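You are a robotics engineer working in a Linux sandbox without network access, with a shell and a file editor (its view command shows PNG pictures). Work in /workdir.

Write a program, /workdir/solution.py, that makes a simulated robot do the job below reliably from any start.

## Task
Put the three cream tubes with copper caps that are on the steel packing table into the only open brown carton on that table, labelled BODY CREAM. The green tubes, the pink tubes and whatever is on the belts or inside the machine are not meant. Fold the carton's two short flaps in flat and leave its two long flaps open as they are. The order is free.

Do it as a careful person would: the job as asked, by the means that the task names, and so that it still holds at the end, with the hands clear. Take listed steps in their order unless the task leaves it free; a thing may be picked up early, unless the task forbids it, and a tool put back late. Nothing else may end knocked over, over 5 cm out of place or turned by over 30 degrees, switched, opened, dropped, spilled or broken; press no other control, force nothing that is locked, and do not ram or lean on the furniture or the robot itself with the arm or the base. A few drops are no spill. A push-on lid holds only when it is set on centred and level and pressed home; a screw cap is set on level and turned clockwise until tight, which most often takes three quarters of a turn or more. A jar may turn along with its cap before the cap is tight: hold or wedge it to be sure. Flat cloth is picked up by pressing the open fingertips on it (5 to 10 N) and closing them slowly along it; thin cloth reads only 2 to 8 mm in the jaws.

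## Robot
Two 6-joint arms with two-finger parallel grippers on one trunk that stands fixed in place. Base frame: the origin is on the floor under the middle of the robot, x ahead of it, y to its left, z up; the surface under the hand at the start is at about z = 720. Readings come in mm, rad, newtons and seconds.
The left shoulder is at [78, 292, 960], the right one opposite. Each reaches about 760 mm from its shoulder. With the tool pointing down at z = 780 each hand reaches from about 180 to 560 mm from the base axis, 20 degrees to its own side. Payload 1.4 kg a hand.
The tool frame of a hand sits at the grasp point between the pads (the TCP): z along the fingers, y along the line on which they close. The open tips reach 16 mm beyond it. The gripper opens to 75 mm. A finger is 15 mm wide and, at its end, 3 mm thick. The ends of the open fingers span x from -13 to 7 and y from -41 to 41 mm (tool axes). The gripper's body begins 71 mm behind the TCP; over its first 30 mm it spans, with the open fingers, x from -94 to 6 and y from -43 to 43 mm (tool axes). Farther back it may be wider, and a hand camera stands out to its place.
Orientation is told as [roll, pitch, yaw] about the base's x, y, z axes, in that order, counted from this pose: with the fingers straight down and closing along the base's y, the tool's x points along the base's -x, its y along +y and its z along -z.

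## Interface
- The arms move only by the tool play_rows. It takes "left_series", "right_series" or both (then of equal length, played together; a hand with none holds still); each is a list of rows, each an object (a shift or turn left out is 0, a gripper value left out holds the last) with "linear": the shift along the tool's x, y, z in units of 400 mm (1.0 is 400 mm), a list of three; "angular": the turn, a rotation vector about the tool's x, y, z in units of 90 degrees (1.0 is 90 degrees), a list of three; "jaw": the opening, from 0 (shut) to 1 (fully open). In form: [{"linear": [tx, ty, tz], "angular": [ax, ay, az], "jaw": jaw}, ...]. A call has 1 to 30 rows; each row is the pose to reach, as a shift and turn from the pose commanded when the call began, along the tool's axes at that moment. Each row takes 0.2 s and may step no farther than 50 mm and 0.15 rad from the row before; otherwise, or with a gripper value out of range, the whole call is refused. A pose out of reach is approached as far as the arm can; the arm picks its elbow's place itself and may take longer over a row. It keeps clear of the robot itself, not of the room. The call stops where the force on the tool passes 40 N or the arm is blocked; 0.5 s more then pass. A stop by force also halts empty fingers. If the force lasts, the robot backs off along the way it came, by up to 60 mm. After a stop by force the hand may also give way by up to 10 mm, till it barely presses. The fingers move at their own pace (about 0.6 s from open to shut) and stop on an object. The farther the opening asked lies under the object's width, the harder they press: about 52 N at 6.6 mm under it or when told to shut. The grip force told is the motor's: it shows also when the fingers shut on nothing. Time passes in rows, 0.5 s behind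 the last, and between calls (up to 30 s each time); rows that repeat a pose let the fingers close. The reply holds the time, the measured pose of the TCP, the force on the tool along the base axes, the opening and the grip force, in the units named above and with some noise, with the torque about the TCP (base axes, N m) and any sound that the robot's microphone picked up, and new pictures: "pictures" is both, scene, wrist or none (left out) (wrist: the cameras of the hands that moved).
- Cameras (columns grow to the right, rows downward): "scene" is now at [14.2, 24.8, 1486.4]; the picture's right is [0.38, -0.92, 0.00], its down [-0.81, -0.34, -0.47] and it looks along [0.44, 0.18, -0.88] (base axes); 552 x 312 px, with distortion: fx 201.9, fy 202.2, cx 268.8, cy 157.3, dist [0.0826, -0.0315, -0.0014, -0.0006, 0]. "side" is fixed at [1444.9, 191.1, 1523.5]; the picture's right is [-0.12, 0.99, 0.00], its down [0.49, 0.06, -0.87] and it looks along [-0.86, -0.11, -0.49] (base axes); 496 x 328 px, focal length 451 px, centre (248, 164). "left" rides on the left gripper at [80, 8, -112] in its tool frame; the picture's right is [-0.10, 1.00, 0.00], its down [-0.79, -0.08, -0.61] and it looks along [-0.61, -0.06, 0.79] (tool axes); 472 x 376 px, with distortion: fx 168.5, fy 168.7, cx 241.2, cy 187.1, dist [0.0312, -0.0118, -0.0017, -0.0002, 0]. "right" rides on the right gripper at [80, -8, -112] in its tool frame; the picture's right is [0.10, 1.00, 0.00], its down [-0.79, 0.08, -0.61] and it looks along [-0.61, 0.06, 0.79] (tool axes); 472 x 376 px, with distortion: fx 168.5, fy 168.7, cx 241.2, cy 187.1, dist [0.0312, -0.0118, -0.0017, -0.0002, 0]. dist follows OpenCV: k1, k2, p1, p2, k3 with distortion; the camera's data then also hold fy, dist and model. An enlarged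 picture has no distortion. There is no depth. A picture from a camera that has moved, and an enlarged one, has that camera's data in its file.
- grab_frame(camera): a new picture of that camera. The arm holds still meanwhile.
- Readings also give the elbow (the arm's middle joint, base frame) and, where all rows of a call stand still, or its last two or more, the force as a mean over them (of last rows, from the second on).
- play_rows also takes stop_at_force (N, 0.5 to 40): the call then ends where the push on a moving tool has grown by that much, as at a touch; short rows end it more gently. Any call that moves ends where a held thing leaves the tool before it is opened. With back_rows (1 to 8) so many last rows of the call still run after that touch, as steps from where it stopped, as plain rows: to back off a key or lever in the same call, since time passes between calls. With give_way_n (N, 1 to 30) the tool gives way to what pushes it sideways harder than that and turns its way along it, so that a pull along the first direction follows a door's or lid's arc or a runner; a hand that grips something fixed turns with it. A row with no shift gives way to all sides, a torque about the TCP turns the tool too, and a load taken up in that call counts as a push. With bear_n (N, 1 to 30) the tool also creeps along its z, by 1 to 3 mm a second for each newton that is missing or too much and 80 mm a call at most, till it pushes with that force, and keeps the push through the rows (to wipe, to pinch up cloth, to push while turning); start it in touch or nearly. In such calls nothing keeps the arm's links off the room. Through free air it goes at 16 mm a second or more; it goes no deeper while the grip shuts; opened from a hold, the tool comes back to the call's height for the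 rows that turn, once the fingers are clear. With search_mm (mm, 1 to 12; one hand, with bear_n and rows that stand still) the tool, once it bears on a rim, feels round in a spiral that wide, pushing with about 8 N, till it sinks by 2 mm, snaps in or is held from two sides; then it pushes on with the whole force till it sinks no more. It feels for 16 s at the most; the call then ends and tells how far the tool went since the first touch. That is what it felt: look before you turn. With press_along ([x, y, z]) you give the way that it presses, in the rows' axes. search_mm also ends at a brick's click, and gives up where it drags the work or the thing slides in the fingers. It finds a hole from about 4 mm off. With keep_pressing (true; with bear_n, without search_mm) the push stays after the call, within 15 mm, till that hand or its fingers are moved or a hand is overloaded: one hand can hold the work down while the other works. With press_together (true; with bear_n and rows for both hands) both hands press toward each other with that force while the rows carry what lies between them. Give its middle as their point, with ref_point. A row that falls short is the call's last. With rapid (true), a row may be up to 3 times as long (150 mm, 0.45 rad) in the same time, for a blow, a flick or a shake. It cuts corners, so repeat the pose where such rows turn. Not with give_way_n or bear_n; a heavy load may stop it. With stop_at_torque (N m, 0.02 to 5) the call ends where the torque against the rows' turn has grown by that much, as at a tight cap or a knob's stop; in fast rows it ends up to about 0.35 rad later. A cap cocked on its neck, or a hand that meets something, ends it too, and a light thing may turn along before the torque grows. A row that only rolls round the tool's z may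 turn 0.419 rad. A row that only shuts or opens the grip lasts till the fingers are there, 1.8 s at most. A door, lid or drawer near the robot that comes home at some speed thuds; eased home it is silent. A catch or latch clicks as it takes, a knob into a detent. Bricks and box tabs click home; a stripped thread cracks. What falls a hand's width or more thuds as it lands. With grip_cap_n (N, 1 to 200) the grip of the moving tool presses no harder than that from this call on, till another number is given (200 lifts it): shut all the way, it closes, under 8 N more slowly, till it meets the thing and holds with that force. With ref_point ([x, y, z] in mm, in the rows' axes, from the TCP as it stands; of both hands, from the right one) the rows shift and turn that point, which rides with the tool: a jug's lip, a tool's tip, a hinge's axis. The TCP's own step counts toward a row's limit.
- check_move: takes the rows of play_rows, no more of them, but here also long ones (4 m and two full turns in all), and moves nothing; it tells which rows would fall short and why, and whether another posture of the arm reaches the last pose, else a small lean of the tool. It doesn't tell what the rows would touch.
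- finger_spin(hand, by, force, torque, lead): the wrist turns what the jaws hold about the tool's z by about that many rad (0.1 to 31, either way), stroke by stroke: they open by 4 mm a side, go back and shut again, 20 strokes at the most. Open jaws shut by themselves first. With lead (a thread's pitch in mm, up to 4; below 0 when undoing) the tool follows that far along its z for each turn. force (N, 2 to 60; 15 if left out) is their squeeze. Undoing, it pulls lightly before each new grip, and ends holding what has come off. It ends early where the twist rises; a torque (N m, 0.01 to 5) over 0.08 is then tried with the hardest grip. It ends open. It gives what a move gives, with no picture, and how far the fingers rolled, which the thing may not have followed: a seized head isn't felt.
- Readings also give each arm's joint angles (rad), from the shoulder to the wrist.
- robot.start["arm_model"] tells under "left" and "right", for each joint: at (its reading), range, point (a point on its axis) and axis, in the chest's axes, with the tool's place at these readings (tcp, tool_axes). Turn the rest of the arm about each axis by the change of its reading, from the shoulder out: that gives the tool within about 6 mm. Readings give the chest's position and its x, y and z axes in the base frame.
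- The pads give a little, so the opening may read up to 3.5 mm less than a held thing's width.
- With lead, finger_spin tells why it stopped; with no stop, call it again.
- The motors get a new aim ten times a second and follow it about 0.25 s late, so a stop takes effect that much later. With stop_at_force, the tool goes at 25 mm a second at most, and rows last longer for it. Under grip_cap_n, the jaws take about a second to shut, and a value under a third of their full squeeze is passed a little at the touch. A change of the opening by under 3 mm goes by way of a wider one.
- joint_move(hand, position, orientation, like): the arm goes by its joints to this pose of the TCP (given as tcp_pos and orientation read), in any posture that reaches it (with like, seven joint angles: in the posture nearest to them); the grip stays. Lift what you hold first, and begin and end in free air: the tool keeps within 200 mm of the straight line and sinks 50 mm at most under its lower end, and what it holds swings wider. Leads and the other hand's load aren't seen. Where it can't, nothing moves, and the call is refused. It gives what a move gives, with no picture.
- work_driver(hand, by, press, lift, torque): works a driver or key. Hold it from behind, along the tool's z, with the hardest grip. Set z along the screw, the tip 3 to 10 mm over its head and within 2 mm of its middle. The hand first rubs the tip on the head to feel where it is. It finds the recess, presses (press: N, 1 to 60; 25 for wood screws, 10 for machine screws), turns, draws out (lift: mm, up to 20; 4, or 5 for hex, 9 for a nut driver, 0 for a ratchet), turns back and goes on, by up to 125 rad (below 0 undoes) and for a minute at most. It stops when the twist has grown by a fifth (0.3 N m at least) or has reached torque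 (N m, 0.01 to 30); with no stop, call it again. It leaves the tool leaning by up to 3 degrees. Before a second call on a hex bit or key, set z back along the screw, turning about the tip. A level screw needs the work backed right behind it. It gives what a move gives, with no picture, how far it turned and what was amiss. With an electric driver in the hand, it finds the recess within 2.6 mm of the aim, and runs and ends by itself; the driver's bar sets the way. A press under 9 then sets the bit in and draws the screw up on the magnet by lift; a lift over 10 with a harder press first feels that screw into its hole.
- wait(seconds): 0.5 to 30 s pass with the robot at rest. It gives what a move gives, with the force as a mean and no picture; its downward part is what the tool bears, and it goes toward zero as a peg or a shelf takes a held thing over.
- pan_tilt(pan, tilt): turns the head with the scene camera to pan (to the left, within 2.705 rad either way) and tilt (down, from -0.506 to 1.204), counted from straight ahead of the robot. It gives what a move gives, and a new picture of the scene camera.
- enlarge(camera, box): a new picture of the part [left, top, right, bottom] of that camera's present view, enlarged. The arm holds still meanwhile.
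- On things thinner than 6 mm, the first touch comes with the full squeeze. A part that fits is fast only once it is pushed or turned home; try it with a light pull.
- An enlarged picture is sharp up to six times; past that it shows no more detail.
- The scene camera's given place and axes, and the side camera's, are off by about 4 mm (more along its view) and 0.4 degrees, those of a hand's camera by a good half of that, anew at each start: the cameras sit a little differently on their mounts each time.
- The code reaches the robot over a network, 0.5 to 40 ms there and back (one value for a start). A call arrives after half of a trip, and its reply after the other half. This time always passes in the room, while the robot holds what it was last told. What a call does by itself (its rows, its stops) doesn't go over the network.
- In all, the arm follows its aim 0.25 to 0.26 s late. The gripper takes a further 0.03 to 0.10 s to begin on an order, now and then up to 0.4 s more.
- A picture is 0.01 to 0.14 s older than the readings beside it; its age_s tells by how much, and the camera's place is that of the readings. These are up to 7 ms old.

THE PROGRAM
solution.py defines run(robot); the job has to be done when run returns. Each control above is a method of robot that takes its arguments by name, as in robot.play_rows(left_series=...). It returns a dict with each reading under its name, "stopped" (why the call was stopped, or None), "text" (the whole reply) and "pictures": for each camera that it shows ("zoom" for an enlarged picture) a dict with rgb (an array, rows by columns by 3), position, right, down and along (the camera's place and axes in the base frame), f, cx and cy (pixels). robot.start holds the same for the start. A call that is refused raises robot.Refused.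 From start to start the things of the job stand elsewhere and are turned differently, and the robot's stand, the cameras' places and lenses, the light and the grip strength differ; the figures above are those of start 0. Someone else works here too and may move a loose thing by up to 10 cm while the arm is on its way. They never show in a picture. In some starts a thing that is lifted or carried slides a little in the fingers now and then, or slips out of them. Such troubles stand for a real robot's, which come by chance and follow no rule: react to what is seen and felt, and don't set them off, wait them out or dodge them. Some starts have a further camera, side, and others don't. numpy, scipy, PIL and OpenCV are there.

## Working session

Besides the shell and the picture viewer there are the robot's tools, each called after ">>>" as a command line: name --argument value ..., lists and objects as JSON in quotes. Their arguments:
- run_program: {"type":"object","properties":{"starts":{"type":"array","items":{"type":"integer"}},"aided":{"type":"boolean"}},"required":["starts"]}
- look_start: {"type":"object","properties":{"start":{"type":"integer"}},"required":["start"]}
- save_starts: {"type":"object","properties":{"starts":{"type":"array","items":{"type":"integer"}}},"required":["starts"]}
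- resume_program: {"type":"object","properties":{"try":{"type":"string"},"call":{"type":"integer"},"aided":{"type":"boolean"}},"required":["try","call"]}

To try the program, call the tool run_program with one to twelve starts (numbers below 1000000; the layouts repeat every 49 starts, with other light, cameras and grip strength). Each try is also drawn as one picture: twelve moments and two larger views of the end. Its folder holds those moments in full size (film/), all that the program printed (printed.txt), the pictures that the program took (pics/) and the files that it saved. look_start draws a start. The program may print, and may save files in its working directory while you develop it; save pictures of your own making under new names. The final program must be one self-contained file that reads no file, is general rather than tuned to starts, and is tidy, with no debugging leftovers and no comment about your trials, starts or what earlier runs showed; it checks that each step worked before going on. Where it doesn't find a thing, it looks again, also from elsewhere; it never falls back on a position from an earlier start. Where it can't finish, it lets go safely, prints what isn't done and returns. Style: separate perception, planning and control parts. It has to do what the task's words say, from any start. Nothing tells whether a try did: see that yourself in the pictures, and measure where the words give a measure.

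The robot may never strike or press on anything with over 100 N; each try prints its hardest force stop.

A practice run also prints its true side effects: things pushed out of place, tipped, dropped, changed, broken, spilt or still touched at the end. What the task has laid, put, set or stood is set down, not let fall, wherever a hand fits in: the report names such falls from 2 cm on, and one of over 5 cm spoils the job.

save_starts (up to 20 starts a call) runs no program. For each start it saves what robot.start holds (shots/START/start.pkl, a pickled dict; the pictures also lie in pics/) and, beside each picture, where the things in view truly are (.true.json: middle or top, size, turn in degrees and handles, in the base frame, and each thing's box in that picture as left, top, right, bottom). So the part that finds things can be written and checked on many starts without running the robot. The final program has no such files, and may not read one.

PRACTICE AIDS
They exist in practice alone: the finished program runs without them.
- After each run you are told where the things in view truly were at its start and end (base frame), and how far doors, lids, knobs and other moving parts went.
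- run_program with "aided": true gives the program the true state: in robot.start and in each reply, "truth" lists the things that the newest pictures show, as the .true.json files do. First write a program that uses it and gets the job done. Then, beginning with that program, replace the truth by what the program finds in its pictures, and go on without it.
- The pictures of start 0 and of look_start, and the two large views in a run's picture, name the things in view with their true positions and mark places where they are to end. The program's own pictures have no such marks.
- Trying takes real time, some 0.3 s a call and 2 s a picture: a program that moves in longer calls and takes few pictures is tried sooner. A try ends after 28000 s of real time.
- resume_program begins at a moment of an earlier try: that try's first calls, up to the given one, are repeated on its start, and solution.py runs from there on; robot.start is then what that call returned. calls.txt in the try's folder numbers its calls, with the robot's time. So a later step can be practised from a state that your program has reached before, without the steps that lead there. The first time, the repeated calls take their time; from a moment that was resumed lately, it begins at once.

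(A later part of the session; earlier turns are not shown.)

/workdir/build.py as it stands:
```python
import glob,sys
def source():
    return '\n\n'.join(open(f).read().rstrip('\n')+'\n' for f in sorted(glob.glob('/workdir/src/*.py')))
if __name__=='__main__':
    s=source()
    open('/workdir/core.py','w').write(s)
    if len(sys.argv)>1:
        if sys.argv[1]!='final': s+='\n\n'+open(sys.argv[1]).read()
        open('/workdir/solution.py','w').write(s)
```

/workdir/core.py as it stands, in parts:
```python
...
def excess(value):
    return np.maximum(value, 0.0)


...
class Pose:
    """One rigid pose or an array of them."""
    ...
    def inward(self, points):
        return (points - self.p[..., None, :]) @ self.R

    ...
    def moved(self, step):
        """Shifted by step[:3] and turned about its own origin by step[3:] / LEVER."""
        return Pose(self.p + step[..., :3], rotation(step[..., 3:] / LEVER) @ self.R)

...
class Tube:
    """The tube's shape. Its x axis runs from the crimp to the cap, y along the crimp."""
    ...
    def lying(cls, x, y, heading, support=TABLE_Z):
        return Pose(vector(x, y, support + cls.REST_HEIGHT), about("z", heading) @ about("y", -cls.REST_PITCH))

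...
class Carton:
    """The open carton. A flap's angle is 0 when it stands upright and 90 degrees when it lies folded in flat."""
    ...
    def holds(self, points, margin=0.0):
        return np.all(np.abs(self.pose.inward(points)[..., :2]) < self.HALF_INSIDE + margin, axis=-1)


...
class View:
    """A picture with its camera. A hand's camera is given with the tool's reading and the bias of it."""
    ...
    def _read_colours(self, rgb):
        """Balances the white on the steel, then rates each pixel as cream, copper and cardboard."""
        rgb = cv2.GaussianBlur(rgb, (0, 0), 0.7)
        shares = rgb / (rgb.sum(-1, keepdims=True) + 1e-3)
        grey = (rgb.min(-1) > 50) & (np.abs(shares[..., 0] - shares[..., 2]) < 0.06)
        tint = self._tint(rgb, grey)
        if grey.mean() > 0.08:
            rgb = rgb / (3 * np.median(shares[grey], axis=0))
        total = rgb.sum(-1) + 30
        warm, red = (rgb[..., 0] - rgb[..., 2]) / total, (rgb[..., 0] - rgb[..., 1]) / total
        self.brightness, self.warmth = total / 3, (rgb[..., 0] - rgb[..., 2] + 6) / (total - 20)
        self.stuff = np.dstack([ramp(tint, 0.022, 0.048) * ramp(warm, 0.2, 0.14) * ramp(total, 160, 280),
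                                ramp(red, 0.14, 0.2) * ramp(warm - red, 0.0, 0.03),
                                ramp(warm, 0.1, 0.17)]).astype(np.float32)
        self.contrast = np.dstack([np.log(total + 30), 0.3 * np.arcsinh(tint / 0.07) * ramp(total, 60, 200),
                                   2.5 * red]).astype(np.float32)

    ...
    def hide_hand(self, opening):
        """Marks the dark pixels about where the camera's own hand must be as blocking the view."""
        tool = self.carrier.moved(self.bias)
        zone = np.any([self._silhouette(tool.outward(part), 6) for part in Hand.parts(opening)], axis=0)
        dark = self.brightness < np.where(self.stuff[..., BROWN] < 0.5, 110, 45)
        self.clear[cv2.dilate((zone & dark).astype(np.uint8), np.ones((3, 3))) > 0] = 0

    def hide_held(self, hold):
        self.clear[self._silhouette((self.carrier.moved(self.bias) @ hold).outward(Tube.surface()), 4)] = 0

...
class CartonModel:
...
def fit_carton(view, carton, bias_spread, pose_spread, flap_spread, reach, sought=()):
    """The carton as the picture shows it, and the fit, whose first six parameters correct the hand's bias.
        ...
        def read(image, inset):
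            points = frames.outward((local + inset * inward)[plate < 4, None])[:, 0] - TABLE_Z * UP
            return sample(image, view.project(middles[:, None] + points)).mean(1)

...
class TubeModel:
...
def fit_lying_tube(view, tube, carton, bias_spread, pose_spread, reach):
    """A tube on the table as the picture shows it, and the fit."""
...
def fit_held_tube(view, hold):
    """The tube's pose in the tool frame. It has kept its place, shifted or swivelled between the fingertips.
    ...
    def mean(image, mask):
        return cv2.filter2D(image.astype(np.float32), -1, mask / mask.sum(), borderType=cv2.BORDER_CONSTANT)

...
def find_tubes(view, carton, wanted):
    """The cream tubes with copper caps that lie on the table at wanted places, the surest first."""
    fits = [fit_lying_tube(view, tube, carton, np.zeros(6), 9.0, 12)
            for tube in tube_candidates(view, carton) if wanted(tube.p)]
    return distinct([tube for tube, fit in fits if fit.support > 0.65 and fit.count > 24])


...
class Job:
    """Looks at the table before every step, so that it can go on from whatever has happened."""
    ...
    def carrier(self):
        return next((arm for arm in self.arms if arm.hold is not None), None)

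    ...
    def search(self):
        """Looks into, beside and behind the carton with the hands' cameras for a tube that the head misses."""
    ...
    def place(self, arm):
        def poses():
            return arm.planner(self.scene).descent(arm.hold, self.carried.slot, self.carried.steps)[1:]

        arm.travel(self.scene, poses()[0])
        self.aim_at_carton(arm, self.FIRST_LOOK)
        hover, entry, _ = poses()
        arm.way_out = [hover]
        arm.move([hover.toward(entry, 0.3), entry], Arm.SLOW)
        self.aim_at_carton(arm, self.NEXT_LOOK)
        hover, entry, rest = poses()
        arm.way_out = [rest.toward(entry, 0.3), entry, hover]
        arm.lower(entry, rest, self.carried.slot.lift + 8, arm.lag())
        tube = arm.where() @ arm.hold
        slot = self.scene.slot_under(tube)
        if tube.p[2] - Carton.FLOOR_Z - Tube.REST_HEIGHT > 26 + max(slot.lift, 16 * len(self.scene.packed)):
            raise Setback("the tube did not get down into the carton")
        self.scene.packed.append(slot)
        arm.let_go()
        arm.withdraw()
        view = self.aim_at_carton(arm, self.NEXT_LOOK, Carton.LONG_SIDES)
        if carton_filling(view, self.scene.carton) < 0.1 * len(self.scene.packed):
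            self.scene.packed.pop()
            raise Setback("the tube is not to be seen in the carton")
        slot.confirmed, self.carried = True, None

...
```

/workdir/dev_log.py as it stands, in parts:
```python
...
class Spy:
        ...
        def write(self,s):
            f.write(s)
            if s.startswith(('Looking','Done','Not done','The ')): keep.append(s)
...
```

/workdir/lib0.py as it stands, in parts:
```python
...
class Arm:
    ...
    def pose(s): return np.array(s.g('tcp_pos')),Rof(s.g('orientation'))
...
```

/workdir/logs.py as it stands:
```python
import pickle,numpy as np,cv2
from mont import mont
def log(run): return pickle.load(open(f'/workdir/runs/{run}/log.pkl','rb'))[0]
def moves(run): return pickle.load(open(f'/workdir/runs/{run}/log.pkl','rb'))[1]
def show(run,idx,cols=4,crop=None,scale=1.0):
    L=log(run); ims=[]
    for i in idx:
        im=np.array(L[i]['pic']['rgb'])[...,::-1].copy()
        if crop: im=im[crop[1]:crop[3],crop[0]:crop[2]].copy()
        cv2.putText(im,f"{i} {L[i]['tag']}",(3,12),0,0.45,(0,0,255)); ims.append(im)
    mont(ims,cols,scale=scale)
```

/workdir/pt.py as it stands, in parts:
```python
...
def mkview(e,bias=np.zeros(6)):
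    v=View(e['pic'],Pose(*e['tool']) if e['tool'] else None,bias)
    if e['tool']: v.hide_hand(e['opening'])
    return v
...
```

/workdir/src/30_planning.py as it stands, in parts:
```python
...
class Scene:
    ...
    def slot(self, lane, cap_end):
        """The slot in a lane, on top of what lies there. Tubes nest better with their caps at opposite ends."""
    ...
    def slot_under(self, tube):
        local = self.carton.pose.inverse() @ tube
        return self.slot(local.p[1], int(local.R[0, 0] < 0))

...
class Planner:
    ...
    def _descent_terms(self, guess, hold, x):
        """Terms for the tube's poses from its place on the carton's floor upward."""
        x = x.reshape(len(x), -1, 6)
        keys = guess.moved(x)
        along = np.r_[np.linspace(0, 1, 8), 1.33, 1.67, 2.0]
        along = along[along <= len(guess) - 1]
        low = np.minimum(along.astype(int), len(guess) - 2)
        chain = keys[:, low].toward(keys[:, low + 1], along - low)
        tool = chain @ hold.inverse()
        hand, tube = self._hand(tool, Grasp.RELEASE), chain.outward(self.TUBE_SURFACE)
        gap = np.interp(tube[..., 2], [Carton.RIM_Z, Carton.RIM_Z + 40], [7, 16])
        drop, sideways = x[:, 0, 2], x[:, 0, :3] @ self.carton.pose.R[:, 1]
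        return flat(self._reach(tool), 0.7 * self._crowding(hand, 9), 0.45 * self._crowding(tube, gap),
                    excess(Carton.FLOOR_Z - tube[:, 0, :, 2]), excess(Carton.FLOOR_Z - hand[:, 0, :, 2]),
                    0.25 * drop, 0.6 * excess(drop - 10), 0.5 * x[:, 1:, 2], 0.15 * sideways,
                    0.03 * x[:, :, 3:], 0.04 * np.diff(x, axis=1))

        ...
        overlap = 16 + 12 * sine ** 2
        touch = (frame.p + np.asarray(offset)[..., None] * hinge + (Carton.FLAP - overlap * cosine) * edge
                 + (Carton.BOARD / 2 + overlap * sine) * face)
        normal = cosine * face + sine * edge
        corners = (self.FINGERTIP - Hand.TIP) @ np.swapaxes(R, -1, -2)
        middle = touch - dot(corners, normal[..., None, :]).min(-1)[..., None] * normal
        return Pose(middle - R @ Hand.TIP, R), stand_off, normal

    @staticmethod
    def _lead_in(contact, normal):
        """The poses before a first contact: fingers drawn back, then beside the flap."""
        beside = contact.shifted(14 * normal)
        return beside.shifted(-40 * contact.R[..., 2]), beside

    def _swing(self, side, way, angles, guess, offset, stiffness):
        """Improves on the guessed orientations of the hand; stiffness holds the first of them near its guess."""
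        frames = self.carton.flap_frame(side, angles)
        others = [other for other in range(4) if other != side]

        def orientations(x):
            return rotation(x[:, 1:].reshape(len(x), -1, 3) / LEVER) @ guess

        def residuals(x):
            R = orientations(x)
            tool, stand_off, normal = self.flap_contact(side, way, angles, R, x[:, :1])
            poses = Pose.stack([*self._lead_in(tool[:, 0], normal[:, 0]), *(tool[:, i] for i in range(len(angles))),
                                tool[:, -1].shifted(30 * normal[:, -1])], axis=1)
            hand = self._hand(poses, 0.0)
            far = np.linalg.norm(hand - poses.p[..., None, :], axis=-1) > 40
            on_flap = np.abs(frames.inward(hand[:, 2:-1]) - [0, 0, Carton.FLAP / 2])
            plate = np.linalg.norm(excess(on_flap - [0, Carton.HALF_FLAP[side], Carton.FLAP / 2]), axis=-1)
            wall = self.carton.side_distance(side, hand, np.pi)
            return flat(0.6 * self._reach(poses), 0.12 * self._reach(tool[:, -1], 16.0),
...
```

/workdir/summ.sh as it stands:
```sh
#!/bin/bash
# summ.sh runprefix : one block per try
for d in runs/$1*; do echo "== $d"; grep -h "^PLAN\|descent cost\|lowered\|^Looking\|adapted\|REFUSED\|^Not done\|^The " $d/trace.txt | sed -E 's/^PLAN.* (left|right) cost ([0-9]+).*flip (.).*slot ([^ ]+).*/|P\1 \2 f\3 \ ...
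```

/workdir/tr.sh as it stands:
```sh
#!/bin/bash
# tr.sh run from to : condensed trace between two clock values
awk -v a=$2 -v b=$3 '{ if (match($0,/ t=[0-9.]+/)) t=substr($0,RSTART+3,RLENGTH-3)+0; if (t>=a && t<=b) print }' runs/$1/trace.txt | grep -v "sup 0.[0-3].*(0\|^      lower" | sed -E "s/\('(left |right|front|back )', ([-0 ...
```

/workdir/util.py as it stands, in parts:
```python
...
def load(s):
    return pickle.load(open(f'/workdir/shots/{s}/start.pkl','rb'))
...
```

View /workdir/runs/023_start39/film.png

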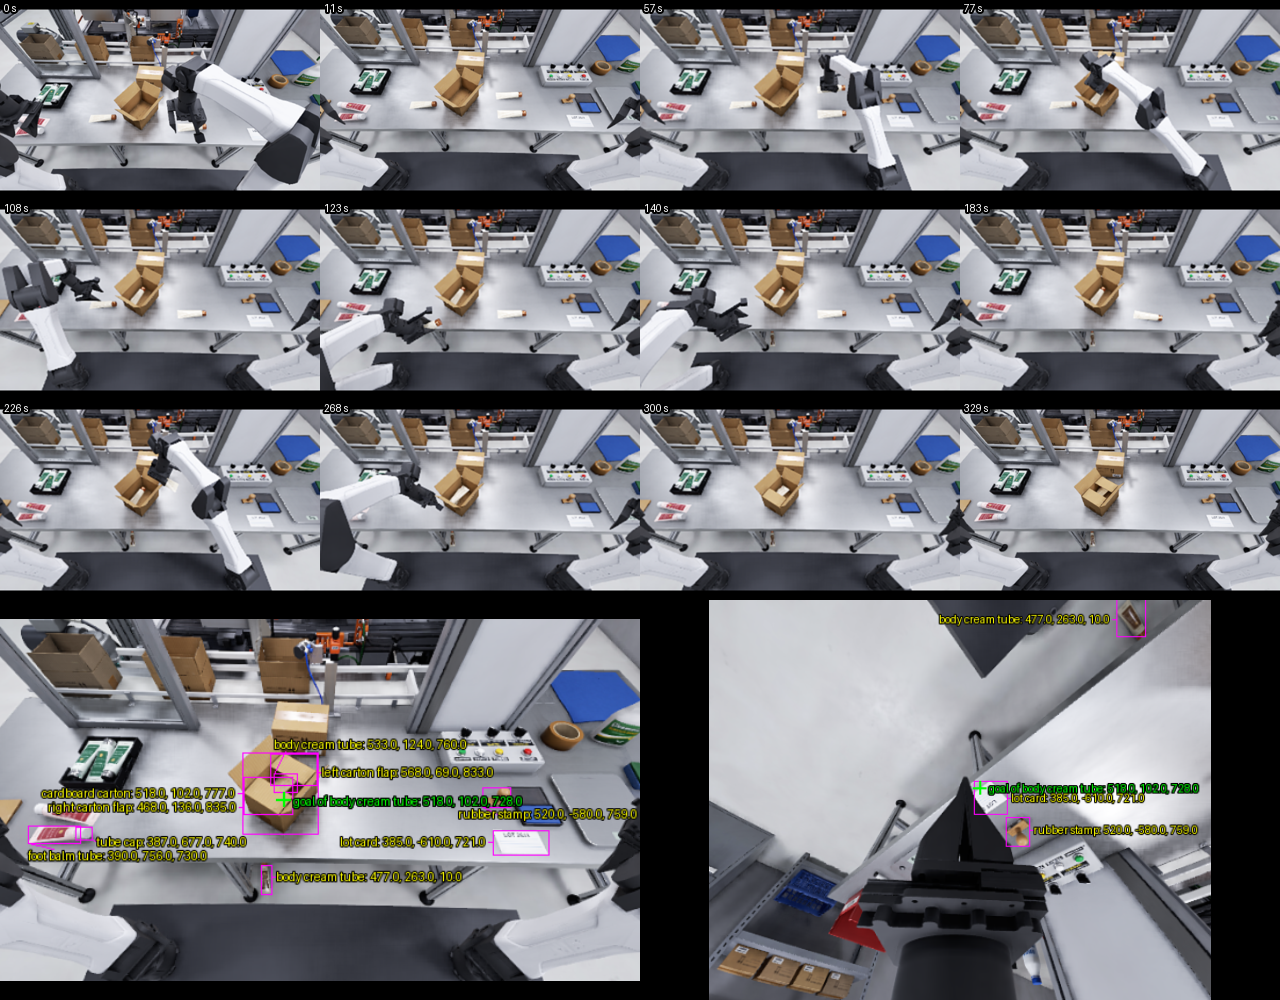

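```bash
cd /workdir && grep -h "descent cost" runs/02[0123]*/trace.txt | sed -E 's/.*rest \[ *([-0-9.]+) +([-0-9.]+) +([-0-9.]+) *\].*/\1 \2 \3/' | python3 -c "
import sys,numpy as np
a=np.loadtxt(sys.stdin); print(len(a),np.percentile(np.abs(a),[50,90,97,99,100],axis=0))"; grep -n "Looking" runs/023_start42/trace.txt | head -3; ./tr.sh 023_start42 0 1000 170 | grep -v "push_flap\|sup 0.[2-5].*/1[0-9][0-9]" | awk '/PLAN.*left/{f=1} f' | head -50
```

```text
510 [[  1.3    20.55   24.2  ]
 [  3.6    27.61   43.14 ]
 [  6.3    29.373  51.   ]
 [ 12.521  32.1    58.673]
 [294.6    45.4    82.2  ]]
61:Looking again: the tube has shifted in the fingers
72:Looking again: the tube has shifted in the fingers
103:Looking again: the tube has shifted in the fingers
PLAN flaps [-35. -36.3] left cost 21 tube [383.6 347.4] flip False place 24 pitch -4 tilt 1 slot 34/0/0 (19.9s)
 travel left t=113.5 p=[384.2 327.3 839.1] lag=[-1.6 -2.3 -6.2] o=60.0 
 #11 tube [383.6 347.4] -90.2 bias [ 6.3 4.2 -3.7 -0.1 -1.6 -5.2] sup 0.65/76 
 pick left t=115.3 p=[384.4 325. 780.1] lag=[-1.3 -1.9 -4.1] o=60.0 
 #12 tube [384. 347.4] -90.1 bias [ 4.6 4.2 -3.7 -0.4 -1. -5.2] sup 0.80/75 
 pick left t=117.0 p=[384.4 323.4 736.6] lag=[-1.8 -3.4 -2.8] o=60.0 
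 pick left t=118.5 p=[384.8 323.4 736.5] lag=[-2.2 -3.4 -2.7] o=42.2 
 withdraw left t=120.4 p=[378.4 323.3 825.3] lag=[4.6 1.7 7.6] o=42.2 
 #13 held d=[-0.2 -0.3 0.1 -0.3 0.3 0.7] tip [ 25.8 0.9 -13.4] sup 0.49/48 
Looking again: the tube has shifted in the fingers
 travel left t=124.8 p=[ 206.1 523.2 1011.4] lag=[-1.5 1. 4.9] o=42.2 
 #15 carton [427.6 16.2] 78.5 flaps [-35. -36.3 -35.5 -36. ] +-[1.1 0.8]  sup 0.87/156 (1.1s)
 #15 tube [ 323.5 -211.2] -90.1  sup 0.90/67 
SURVEY carton [427.6 16.2] 78.5 flaps [-35. -36.3 -35.5 -36. ] loose [[324, -211]] packed [(-24, 0, 1)] (4.0s)
 #16 held d=[-1.4 -0.3 -0.2 -0.2 0.5 0.4] tip [ 26.9 1. -13.7] sup 0.54/43 
 descent cost 22 rest [-2.3 11.2 21.5] 
 descent cost 17 rest [ 2.3 12. 21.9] 
 descent cost 17 rest [ 2.3 12. 21.9] 
 travel left t=136.9 p=[414.2 -2.2 938.6] lag=[ 2.2 -3.8 -0.9] o=42.2 
 #17 held d=[ 0.7 -0.3 0.2 -0.3 0.1 -0.3] tip [ 26.2 0.6 -13.5] sup 0.47/46 
Looking again: the tube has shifted in the fingers
 travel left t=143.3 p=[ 202.3 520.8 1016.4] lag=[-2.3 -0.8 3.6] o=42.2 
 #19 carton [427.7 16.2] 78.6 flaps [-35.1 -36.3 -35.4 -35.9] +-[1.1 0.8]  sup 0.86/156 (1.2s)
 #19 tube [ 323.6 -211.2] -90.1  sup 0.91/67 
SURVEY carton [427.7 16.2] 78.6 flaps [-35.1 -36.3 -35.4 -35.9] loose [[324, -211]] packed [(-24, 0, 1)] (5.1s)
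 travel left t=152.2 p=[383.3 325.2 836.3] lag=[ 0.8 -3.2 0.1] o=42.2 
 lowered: tube at [383.4 346.2 734.5] 
 let_go left t=159.8 p=[383.3 320.6 735.5] lag=[ 1.6 -1.8 -7. ] o=52.8 
 withdraw left t=161.7 p=[381.4 321.4 832.9] lag=[2.7 0.6 3.5] o=52.9 
 travel left t=165.5 p=[ 201.9 519. 1015.7] lag=[-1.9 1. 4.3] o=52.9 
 #21 carton [427.7 16.2] 78.6 flaps [-35.1 -36.3 -35.3 -35.8] +-[1.1 0.8]  sup 0.86/156 (1.1s)
 #21 tube [387.6 348.8] -93.3  sup 0.93/76 
 #21 tube [ 323.5 -211.2] -90.1  sup 0.91/67 
SURVEY carton [427.7 16.2] 78.6 flaps [-35.1 -36.3 -35.3 -35.8] loose [[388, 349], [324, -211]] packed [(-24, 0, 1)] (3.9s)
PLAN flaps [-35.1 -36.3] left cost 21 tube [387.6 348.8] flip False place 24 pitch -4 tilt 1 slot 34/0/0 (19.8s)
 travel left t=193.9 p=[386.3 331.1 837.6] lag=[-1. -4.7 -4.7] o=59.7 
 #22 tube [387.5 348.8] -93.2 bias [ 6.3 4.2 -0.4 -1.5 -1.4 -5.5] sup 0.87/77 
 pick left t=195.7 p=[388. 325.7 780.2] lag=[-2.3 -1.3 -4.3] o=59.7 
 #23 tube [387.9 349. ] -93.2 bias [ 4.8 3.5 -1.6 -1.6 -0.9 -5.3] sup 0.79/75 
 pick left t=197.5 p=[386.5 322.5 737.6] lag=[-2.4 -0.3 -4. ] o=59.7 
 pick left t=199.0 p=[386.9 322.6 737.7] lag=[-2.8 -0.4 -4.1] o=41.7 
 withdraw left t=200.9 p=[382.2 323.9 826.9] lag=[3.5 2.7 5.9] o=41.7 
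 #24 held d=[-1.1 -0.4 -0.3 -0.1 0.9 0.9] tip [ 29.1 0.3 -12.9] sup 0.44/48 
Looking again: the tube has shifted in the fingers
 travel left t=205.2 p=[ 206.2 521.8 1013. ] lag=[-1.4 1.7 5.4] o=41.7 
 #26 carton [427.7 16.2] 78.6 flaps [-35.1 -36.3 -35.3 -35.8] +-[1.1 0.8]  sup 0.86/156 (1.1s)
 #26 tube [ 323.6 -211.2] -90.1  sup 0.91/67 
SURVEY carton [427.7 16.2] 78.6 flaps [-35.1 -36.3 -35.3 -35.8] loose [[324, -211]] packed [(-24, 0, 1)] (4.2s)
 #27 held d=[-0.2 -0.4 -0.2 0. -0.1 0.3] tip [ 28.4 0.3 -12.8] sup 0.24/42 
Looking again: the tube has shifted in the fingers
```

```bash
cd /workdir && grep -B2 "Looking again: the carton\|Looking again: the tube is" runs/023_start42/trace.txt | grep "#" | cut -c1-170; cat > m8.py <<'EOF'
from pt import *
import sys,re
run=sys.argv[1]; L=log(run); ims=[]
for i in map(int,sys.argv[2:]):
    e=L[i]; v=mkview(e,e['bias']); rgb=np.array(e['pic']['rgb'])[...,::-1].copy()
    cv2.putText(rgb,f"{i} {e['tag'][-25:]}",(3,12),0,0.45,(0,0,255))
    st=(np.dstack([v.stuff[...,2],v.stuff[...,0],v.stuff[...,1]])*255).astype(np.uint8); st[v.clear<0.5]=90
    ims.append(np.vstack([rgb,st]))
cv2.imwrite('v/a.png',np.hstack(ims))
EOF
python3 m8.py 023_start42 11 13 27 $(grep -B1 "Looking again: the carton" runs/023_start42/trace.txt | grep -o "#[0-9]*" | tail -1 | tr -d '#')
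```

```text
   #32 tube [393.3 353.4] -96.6 bias [ 7.4 -3.7 -2.2 -1.1 -1.7 -5. ] sup 0.53/69 
   #35 tube [393.3 353.4] -96.6 bias [ 7.7 -3.9 -1.9 -1.  -1.7 -4.9] sup 0.52/69 
   #42 carton [427.7  16.2] 78.6 flaps [-35.3 -36.3 -35.5 -35.8] +-[1.4 1.7] bias [ 1.  -9.8 -3.  -2.  -4.3 -4.6] sup 0.37/131 
   #76 carton [427.8  16.3] 78.5 flaps [-35.2 -78.5 -35.3 -36.3] +-[1.4 1.6] bias [ 1.1 -9.4 -3.5 -1.6 -4.8 -4.2] sup 0.42/133 
   #84 carton [427.8  16.3] 78.5 flaps [-35.2 -78.5 -35.4 -35.9] +-[1.4 1.7] bias [ 1.1 -9.8 -3.3 -1.6 -4.9 -4.2] sup 0.38/130 
   #92 carton [427.8  16.3] 78.5 flaps [-35.2 -78.4 -35.5 -35.8] +-[1.4 1.6] bias [  0.7 -10.1  -3.3  -1.9  -4.8  -4.4] sup 0.38/131 
   #100 carton [427.7  16.3] 78.5 flaps [-36.5 -78.3 -35.2 -35.8] +-[2.2 1.7] bias [ 0.4  2.  -1.3 -0.4 -8.1 -3.7] sup 0.28/64 
   #108 carton [427.8  16.2] 78.5 flaps [-36.5 -78.3 -35.2 -35.7] +-[2.2 1.7] bias [ 0.4  1.9 -1.3 -0.3 -8.2 -3.6] sup 0.28/63 
   #116 carton [427.8  16.3] 78.5 flaps [-35.6 -78.4 -35.4 -35.7] +-[1.9 1.7] bias [ 0.4  2.2 -1.7 -1.  -8.2 -4.1] sup 0.33/64 
   #124 carton [427.8  16.3] 78.5 flaps [-36.3 -78.3 -35.2 -35.6] +-[2.1 1.7] bias [ 0.4  1.7 -1.  -0.4 -8.1 -3.7] sup 0.28/64 
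```

View /workdir/v/a.png

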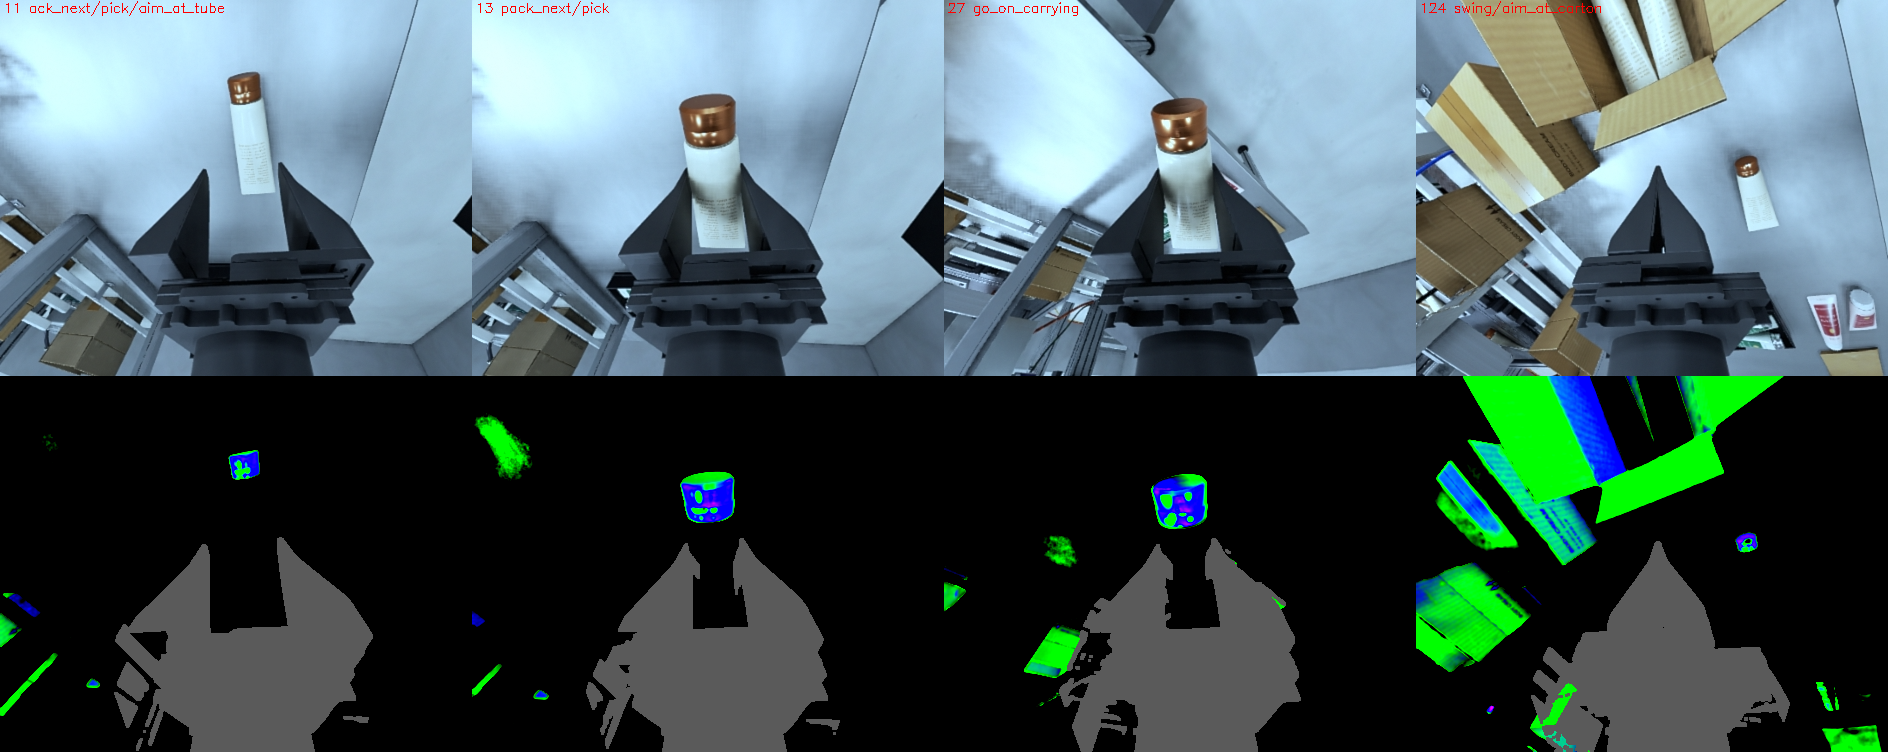

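```bash
cd /workdir && cat > w1.py <<'EOF'
import glob,pickle,numpy as np,cv2,logs
np.set_printoptions(precision=3,suppress=True,linewidth=200)
def cast(rgb):
    rgb=cv2.GaussianBlur(np.asarray(rgb,np.float32),(0,0),0.7); s=rgb/(rgb.sum(-1,keepdims=True)+1e-3); ok=(rgb.min(-1)>50)
    w=(s[...,0]-s[...,2])[ok]; h,e=np.histogram(w,np.arange(-0.3,0.14,0.01)); h=np.convolve(h,[1,2,3,2,1],'same'); m=e[h.argmax()]+0.005
    near=np.abs(w-m)<0.03
    return m,np.median((s[...,1]-(s[...,0]+s[...,2])/2)[ok][near]),np.median(rgb.mean(-1)[ok][near])
out={}
for d in sorted(glob.glob('shots/*')):
    st=pickle.load(open(d+'/start.pkl','rb'))
    for cam in('scene','left','right'): out[d.split('/')[1],cam]=cast(st['pictures'][cam]['rgb'])
for d in sorted(glob.glob('runs/0[12]*')):
    try: L=logs.log(d.split('/')[1])
    except Exception: continue
    n=d.split('start')[1]
    for cam in(None,'left','right'):
        E=[e for e in L if e['side']==cam and ('tube' in e['tag'] or not cam)][:1]
        if E and (n,cam or 'scene') not in out: out[n,cam or 'scene']=cast(E[0]['pic']['rgb'])
for cam in('scene','left','right'):
    A=np.array([v for k,v in out.items() if k[1]==cam]); K=[k[0] for k in out if k[1]==cam]; o=np.argsort(A[:,0])
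    print(cam,len(A),'r-b',np.percentile(A[:,0],[0,5,25,50,75,95,100]),'green',np.percentile(A[:,1],[0,5,50,95,100]),'level',np.percentile(A[:,2],[0,50,100]),[K[i] for i in o[:4]],[K[i] for i in o[-4:]])
EOF
python3 w1.py
```

```text
scene 73 r-b [-0.035 -0.025 -0.005  0.005  0.015  0.029  0.055] green [-0.013 -0.007 -0.001  0.005  0.009] level [143.135 166.874 199.943] ['21', '14', '16', '18'] ['122', '4', '101', '48']
left 73 r-b [-0.115 -0.025 -0.005  0.005  0.015  0.025  0.045] green [-0.008 -0.006  0.     0.007  0.01 ] level [120.494 166.144 217.515] ['42', '29', '56', '23'] ['122', '25', '8', '17']
right 73 r-b [-0.035 -0.025 -0.015  0.005  0.015  0.029  0.055] green [-0.014 -0.006 -0.001  0.005  0.007] level [140.472 171.566 212.171] ['3', '10', '20', '12'] ['122', '25', '101', '6']
```

```bash
cd /workdir && cp core.py core_old.py && python3 - <<'EOF'
def edit(p,*pairs):
    s=open(p).read()
    for old,new in pairs:
        assert s.count(old)==1,(old,s.count(old))
        s=s.replace(old,new)
    open(p,'w').write(s)
edit('src/20_perception.py',
('''    @staticmethod
    def _tint(rgb, grey):''','''    @staticmethod
    def _balance_white(rgb):
        """Undoes the camera's cast. The coolest colour that fills much of the picture is taken as grey."""
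        lit = rgb[::3, ::3].reshape(-1, 3) + 1
        shares = lit / lit.sum(-1, keepdims=True)
        warm = shares[:, 0] - shares[:, 2]
        usable = (lit.min(-1) > 30) & (warm > -0.22)
        if not usable.any():
            return rgb
        neutral = np.percentile(warm[usable], 12, method="nearest")
        for _ in range(4):
            grey = usable & (np.abs(warm - neutral) < 0.05)
            neutral = np.median(warm[grey])
        return rgb / (3 * np.average(shares[grey], axis=0, weights=lit[grey, 1])).astype(np.float32)

    @staticmethod
    def _tint(rgb, grey):'''),
('''        """Balances the white on the steel, then rates each pixel as cream, copper and cardboard."""
        rgb = cv2.GaussianBlur(rgb, (0, 0), 0.7)
        shares = rgb / (rgb.sum(-1, keepdims=True) + 1e-3)
        grey = (rgb.min(-1) > 50) & (np.abs(shares[..., 0] - shares[..., 2]) < 0.06)
        tint = self._tint(rgb, grey)
        if grey.mean() > 0.08:
            rgb = rgb / (3 * np.median(shares[grey], axis=0))
        total = rgb.sum(-1) + 30
        warm, red = (rgb[..., 0] - rgb[..., 2]) / total, (rgb[..., 0] - rgb[..., 1]) / total
''','''        """Rates each pixel as cream, copper and cardboard."""
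        rgb = self._balance_white(cv2.GaussianBlur(rgb, (0, 0), 0.7))
        total = rgb.sum(-1) + 30
        warm, red = (rgb[..., 0] - rgb[..., 2]) / total, (rgb[..., 0] - rgb[..., 1]) / total
        tint = self._tint(rgb, (rgb.min(-1) > 50) & (np.abs(warm) < 0.05))
'''))
edit('src/30_planning.py',
('''        drop, sideways = x[:, 0, 2], x[:, 0, :3] @ self.carton.pose.R[:, 1]
''','''        drop, sideways = x[:, 0, 2], x[:, 0, :3] @ self.carton.pose.R[:, 1]
        off_middle = np.abs(self.carton.pose.inward(keys.p)[..., :2])
'''),
('''                    0.03 * x[:, :, 3:], 0.04 * np.diff(x, axis=1))''','''                    0.03 * x[:, :, 3:], 0.04 * np.diff(x, axis=1), 2 * excess(off_middle - [30, 55]))'''))
edit('src/50_job.py',
('''        slot = self.scene.slot_under(tube)
        if tube.p[2] - Carton.FLOOR_Z - Tube.REST_HEIGHT > 26 + max(slot.lift, 16 * len(self.scene.packed)):
''','''        slot, height = self.scene.slot_under(tube), tube.p[2] - Carton.FLOOR_Z - Tube.REST_HEIGHT
        if not self.scene.carton.holds(tube.p[None], -10)[0] or height > 26 + max(slot.lift, 16 * len(self.scene.packed)):
'''))
EOF
python3 build.py
cat > w2.py <<'EOF'
import sys,glob,re,pickle,numpy as np,cv2,logs
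import core,core_old
rng=np.random.default_rng(int(sys.argv[1])); rows=[]
def spoil(rgb,kind):
    x=np.asarray(rgb,np.float32)
    if kind=='blue': x=x*[0.82,1,1.18]
    if kind=='warm': x=x*[1.17,1,0.82]
    if kind=='green': x=x*[0.93,1.1,0.93]
    if kind=='mag': x=x*[1.06,0.9,1.06]
    if kind=='dark': x=x*0.55+rng.normal(size=x.shape)*3
    if kind=='bright': x=x*1.35
    if kind=='blur': x=cv2.GaussianBlur(x,(0,0),1.3)+rng.normal(size=x.shape)*4
    return np.clip(x,0,255).astype(np.uint8)
KINDS=sys.argv[2].split(',')
def fit(C,e,i,trace,kind):
    pic=dict(e['pic']); pic['rgb']=spoil(pic['rgb'],kind)
    v=C.View(pic,C.Pose(*e['tool']),e['bias']) if e['side'] else C.View(pic)
    c=C.Carton(*e['carton']); out={}
    if not e['side']:
        if 'measure' in e['tag']:
            k,f=C.fit_carton(v,c,np.zeros(6),6.,0.07,16); out['headcarton']=(f.support,np.r_[k.x,k.y,70*k.flaps])
        else:
            T=C.find_tubes(v,c,lambda p:abs(p[1])<600); out['headtubes']=(len(T),np.array(sorted([t.p[:2].tolist() for t in T])).ravel())
        return out
    v.hide_hand(e['opening'])
    if e['hold']:
        h,f=C.fit_held_tube(v,C.Pose(*e['hold'])); out['held']=(f.support,h.p); v.hide_held(h)
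    if 'aim_at_tube' in e['tag']:
        m=re.search(rf'#{i} tube \[ *([-\d.]+) +([-\d.]+) *\] ([-\d.]+)',trace); t=C.Tube.lying(float(m[1]),float(m[2]),np.radians(float(m[3])))
        t,f=C.fit_lying_tube(v,t,c,C.Job.FIRST_LOOK.spread,1.5,60)
        if f.count>=20: out['tube']=(f.support,v.carrier.moved(v.bias+f.x[:6]).inward(t.p[None])[0])
    if 'aim_at_carton' in e['tag']:
        k,f=C.fit_carton(v,c,C.Job.FIRST_LOOK.spread,0.3,0.06,60); out['carton']=(f.support,v.carrier.moved(v.bias+f.x[:6]).inward(k.pose.p[None]+[0,0,110])[0])
    return out
for d in sorted(glob.glob('runs/02[23]*'))[int(sys.argv[1])::2]:
    run=d.split('/')[1]; L=logs.log(run); trace=open(d+'/trace.txt').read(); r2=np.random.default_rng(5)
    for i,e in enumerate(L[:45]):
        if not e['carton'] or r2.random()>(0.3 if 'swing' in e['tag'] or not e['side'] else 0.45): continue
        res={'old':fit(core_old,e,i,trace,'none')}
        for kind in KINDS: res[kind]=fit(core,e,i,trace,kind)
        rows.append((run,i,res))
pickle.dump(rows,open(f'w2_{sys.argv[1]}.pkl','wb'))
EOF
cat > w3.py <<'EOF'
import pickle,numpy as np
np.set_printoptions(precision=2,suppress=True,linewidth=200)
rows=pickle.load(open('w2_0.pkl','rb'))+pickle.load(open('w2_1.pkl','rb'))
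for what in('tube','held','carton','headcarton','headtubes'):
    R=[r for r in rows if all(what in o for o in r[2].values())]; print(what,len(R))
    for kind in R[0][2]:
        S=[r for r in R if kind in('old','none') or r[0]!='023_start42']
        if what=='headtubes': print(f'  {kind:7s} fewer',sum(r[2][kind][what][0]<r[2]['none'][what][0] for r in S),'more',sum(r[2][kind][what][0]>r[2]['none'][what][0] for r in S),end=';'); continue
        print(f'  {kind:7s} sup',np.percentile([r[2][kind][what][0] for r in S],[0,5,50]),'diff',np.percentile([np.abs(r[2][kind][what][1]-r[2]['none'][what][1]).max() for r in S],[50,95,100]))
EOF
export OMP_NUM_THREADS=1 OPENBLAS_NUM_THREADS=1; K=none,blue,warm,green,mag,dark,bright,blur; (python3 w2.py 0 $K & python3 w2.py 1 $K; wait); python3 w3.py
```

```text
tube 39
  old     sup [0.53 0.77 0.9 ] diff [0.01 0.66 2.63]
  none    sup [0.79 0.82 0.92] diff [0. 0. 0.]
  blue    sup [0.75 0.78 0.89] diff [0.07 1.19 2.65]
  warm    sup [0.76 0.77 0.88] diff [0.26 1.41 2.22]
  green   sup [0.79 0.82 0.91] diff [0.07 0.19 0.43]
  mag     sup [0.77 0.81 0.91] diff [0.02 0.67 1.5 ]
  dark    sup [0.47 0.6  0.82] diff [0.3  1.35 1.72]
  bright  sup [0.17 0.4  0.71] diff [0.45 2.69 6.47]
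  blur    sup [0.71 0.78 0.84] diff [0.93 1.85 1.96]
held 91
  old     sup [0.44 0.7  0.89] diff [0.   0.03 0.2 ]
  none    sup [0.62 0.72 0.89] diff [0. 0. 0.]
  blue    sup [0.61 0.72 0.9 ] diff [0.01 0.16 0.83]
  warm    sup [0.61 0.69 0.87] diff [0.03 0.43 3.15]
  green   sup [0.61 0.72 0.89] diff [0.01 0.07 0.31]
  mag     sup [0.62 0.72 0.88] diff [0.01 0.08 0.18]
  dark    sup [0.34 0.5  0.87] diff [0.23 1.33 6.35]
  bright  sup [0.37 0.62 0.85] diff [0.14 0.53 5.98]
  blur    sup [0.5  0.68 0.84] diff [0.17 0.88 1.4 ]
carton 151
  old     sup [0.71 0.79 0.89] diff [0.01 0.05 0.24]
  none    sup [0.72 0.78 0.89] diff [0. 0. 0.]
  blue    sup [0.7  0.78 0.89] diff [0.03 0.31 0.89]
  warm    sup [0.72 0.79 0.89] diff [0.03 0.27 2.12]
  green   sup [0.72 0.78 0.89] diff [0.01 0.09 1.36]
  mag     sup [0.72 0.78 0.89] diff [0.01 0.15 0.27]
  dark    sup [0.64 0.74 0.88] diff [0.19 0.54 1.12]
  bright  sup [0.63 0.76 0.89] diff [0.17 0.54 1.38]
  blur    sup [0.66 0.75 0.87] diff [0.17 0.74 2.61]
headcarton 42
  old     sup [0.76 0.78 0.86] diff [0.03 0.17 0.22]
  none    sup [0.76 0.77 0.86] diff [0. 0. 0.]
  blue    sup [0.75 0.77 0.86] diff [0.02 0.2  0.66]
  warm    sup [0.75 0.77 0.86] diff [0.05 0.23 0.39]
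  green   sup [0.75 0.77 0.86] diff [0.01 0.24 0.45]
  mag     sup [0.76 0.77 0.86] diff [0.02 0.11 0.29]
  dark    sup [0.76 0.76 0.84] diff [0.28 0.85 1.35]
  bright  sup [0.76 0.78 0.86] diff [0.21 0.49 0.55]
  blur    sup [0.77 0.79 0.83] diff [0.66 1.03 1.26]
headtubes 28
  old     fewer 0 more 0;  none    fewer 0 more 0;  blue    fewer 0 more 0;  warm    fewer 4 more 0;  green   fewer 1 more 0;  mag     fewer 0 more 0;  dark    fewer 8 more 0;  bright  fewer 7 more 0;  blur    fewer 4 more 0;
```

```bash
cd /workdir && for r in 18 22 35; do echo "== $r"; grep -B22 -m1 "did not get down" runs/023_start$r/trace.txt | grep -v "held\|#" | sed -E 's/  +/ /g' | cut -c1-150 | tail -14; done; ./summ.sh 023 | cut -c1-700 | head -8
```

```text
== 18
 pick right t=222.6 p=[ 508.5 -283.3 738.2] lag=[-4.5 -0.5 -6.1] o=59.8 
 pick right t=224.1 p=[ 510.6 -283.1 738. ] lag=[-6.6 -0.7 -5.9] o=41.5 
 withdraw right t=226.0 p=[ 501.8 -281. 820.6] lag=[ 5.9 0.6 12.6] o=41.5 
 descent cost 2 rest [-6.4 0.2 36.7] 
 travel right t=234.7 p=[466. 27.7 946.1] lag=[-0.3 3.4 -0.8] o=41.5 
 descent cost 2 rest [-6.3 0.3 36.6] 
 place right t=237.4 p=[465.3 29. 872.1] lag=[2.5 3. 1.9] o=41.5 
 descent cost 2 rest [-6.2 0.3 36.8] 
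 lower right t=239.0 p=[471.9 35.4 860.1] lag=[ 0.1 -0.3 -4.3] o=41.5 
 lower right t=239.9 p=[472.9 35.6 838.6] lag=[ 0.1 -0.8 -2.8] o=41.5 
 lower right t=240.8 p=[473. 34.9 820.8] lag=[ 1. -0.4 -4.9] o=41.5 
 lower right t=241.8 p=[474.5 36.4 810.1] lag=[ 0.1 -2.1 -6.9] o=41.3 
 lowered: tube at [472.4 12.3 797.4] 
Looking again: the tube did not get down into the carton
== 22
 settle_on right t=269.3 p=[ 413.7 -238.3 737.6] lag=[-4.1 -0.7 -3.2] o=59.5 
 pick right t=270.4 p=[ 412.7 -238.3 737. ] lag=[-3.1 -0.7 -2.6] o=41.3 
 withdraw right t=272.3 p=[ 405.2 -255.8 824.3] lag=[5.1 0.9 9. ] o=41.3 
 descent cost 5 rest [-7.8 -2.1 43. ] 
 travel right t=281.0 p=[504.5 22.6 941.7] lag=[0.7 1.7 2.7] o=41.3 
 descent cost 8 rest [-9.7 -2.7 46.3] 
 place right t=283.9 p=[508.1 25.9 875.5] lag=[ 3. 1.8 -0.1] o=41.3 
 descent cost 8 rest [-9.1 -5.7 45.9] 
 lower right t=285.6 p=[510.6 28.9 854.9] lag=[ 4.5 -0.3 0.9] o=41.3 
 lower right t=286.6 p=[512.4 28.4 837.3] lag=[ 3.4 -0.3 -1.5] o=41.3 
 lower right t=287.5 p=[511.5 25.9 817. ] lag=[ 5.1 1.6 -4.3] o=41.3 
 lower right t=288.2 p=[512.7 26.1 813.9] lag=[ 4.2 1.1 -9.2] o=41.3 
 lowered: tube at [512.3 3.1 799.5] 
Looking again: the tube did not get down into the carton
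== 35
 pick right t=213.4 p=[ 519.6 -188.7 739.6] lag=[-3. -2.2 -7.3] o=60.0 
 pick right t=214.7 p=[ 518.6 -189.2 739.3] lag=[-2. -1.7 -7. ] o=43.2 
 withdraw right t=216.7 p=[ 515.9 -188.8 819. ] lag=[ 2.9 2.8 13.9] o=43.2 
 descent cost 29 rest [ 0.8 -8.2 22.4] 
 travel right t=223.3 p=[359.8 121. 940.3] lag=[1.3 1.3 5.2] o=41.1 
 descent cost 28 rest [-0.1 -8.1 22.7] 
 place right t=226.1 p=[371.4 127.1 878.5] lag=[ 0.9 1.3 -1. ] o=41.1 
 descent cost 28 rest [ 0.1 -8.1 22.8] 
 lower right t=227.9 p=[370.2 129.1 846.9] lag=[2.1 1.3 9.9] o=41.1 
 lower right t=228.8 p=[370.9 128.2 827.7] lag=[1.9 1.5 9.1] o=41.1 
 lower right t=229.8 p=[372.2 128.3 814.6] lag=[1.1 0.7 2.2] o=41.1 
 lower right t=230.9 p=[372.3 127.7 793.9] lag=[ 1.9 0.2 -8.1] o=41.1 
 lowered: tube at [341.3 130.1 780.4] 
Looking again: the tube did not get down into the carton
== runs/023_start18
|Pleft 23 fT -34/0/1 d10 d10 d13 z745. |Pright 64 fF 34/0/1 |Pright 55 fF 34/0/0 |Pright 14 fF 34/0/1 |S0 |Pright 11 fF 34/0/1 d9 d10 d9 z762.4 |Pright 1 fT 0/19/0 d2 d2 d2 z797.4 Looking again: the tube did not get down into the carton d9 d27 d2 d31 d10 d43 d2 d2 d2 z796.1 Looking again: the tube did not get down into the carton z730.7 |Pright 1 fT 0/19/0 d1 d1 d1 z791.7 |S2 |S11 
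== runs/023_start22
|Pleft 5 fF -34/0/1 Looking again: the tube slipped out of the left hand |Pleft 5 fF -34/0/1 d5 d5 d5 z750.4 |Pright 89 fF 34/0/1 |Pright 90 fF 34/0/1 |Pright 21 fF 34/0/1 |S0 |Pright 22 fF 34/0/1 d35 d26 d22 z755. |Pright 4 fT 0/26/0 d5 d8 d8 z799.5 Looking again: the tube did not get down into the carton d14 d27 d8 d28 d44 d8 d8 d8 z806.8 Looking again: the tube did not get down into the carton z727.7 |Pright 7 fT -34/21/0 d6 d8 d8 z791.4 |S2 |S11 
== runs/023_start34
|Pleft 25 fT -34/0/0 d15 d15 d16 z744.3 |Pright 69 fF 34/0/1 |Pright 69 fF 34/0/1 |Pright 8 fF 34/0/1 |S0 |Pright 11 fF 34/0/1 d10 d9 d10 z742.9 |Pright 8 fF 0/34/1 d9 d9 d9 z771.7 |S20 |S12 
== runs/023_start35
|Pright 24 fT 34/0/0 Looking again: the tube slipped out of the right hand Looking again: the right arm stopped: stopped in row 2 (right hand): the held thing left the tool; the commanded pose is now the measured one |Pright 24 fT 34/0/0 Looking again: the tube slipped out of the right hand Looking again: the right arm stopped: stopped in row 2 (right hand): the held thing left the tool; the commanded pose is now the measured one |Pright 6 fF 34/0/1 d3 d3 d3 z741.9 |Pright 26 fF -34/0/0 d29 d28 d28 z780.4 Looking again: the tube did not get down into the carton d30 d54 d30 d33 d33 z810.6 Looking again: the tube did not get down into the carton z771.1 |Pleft 32 fT -34/0/0 |Pleft 9 fF -34/0/1 
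```

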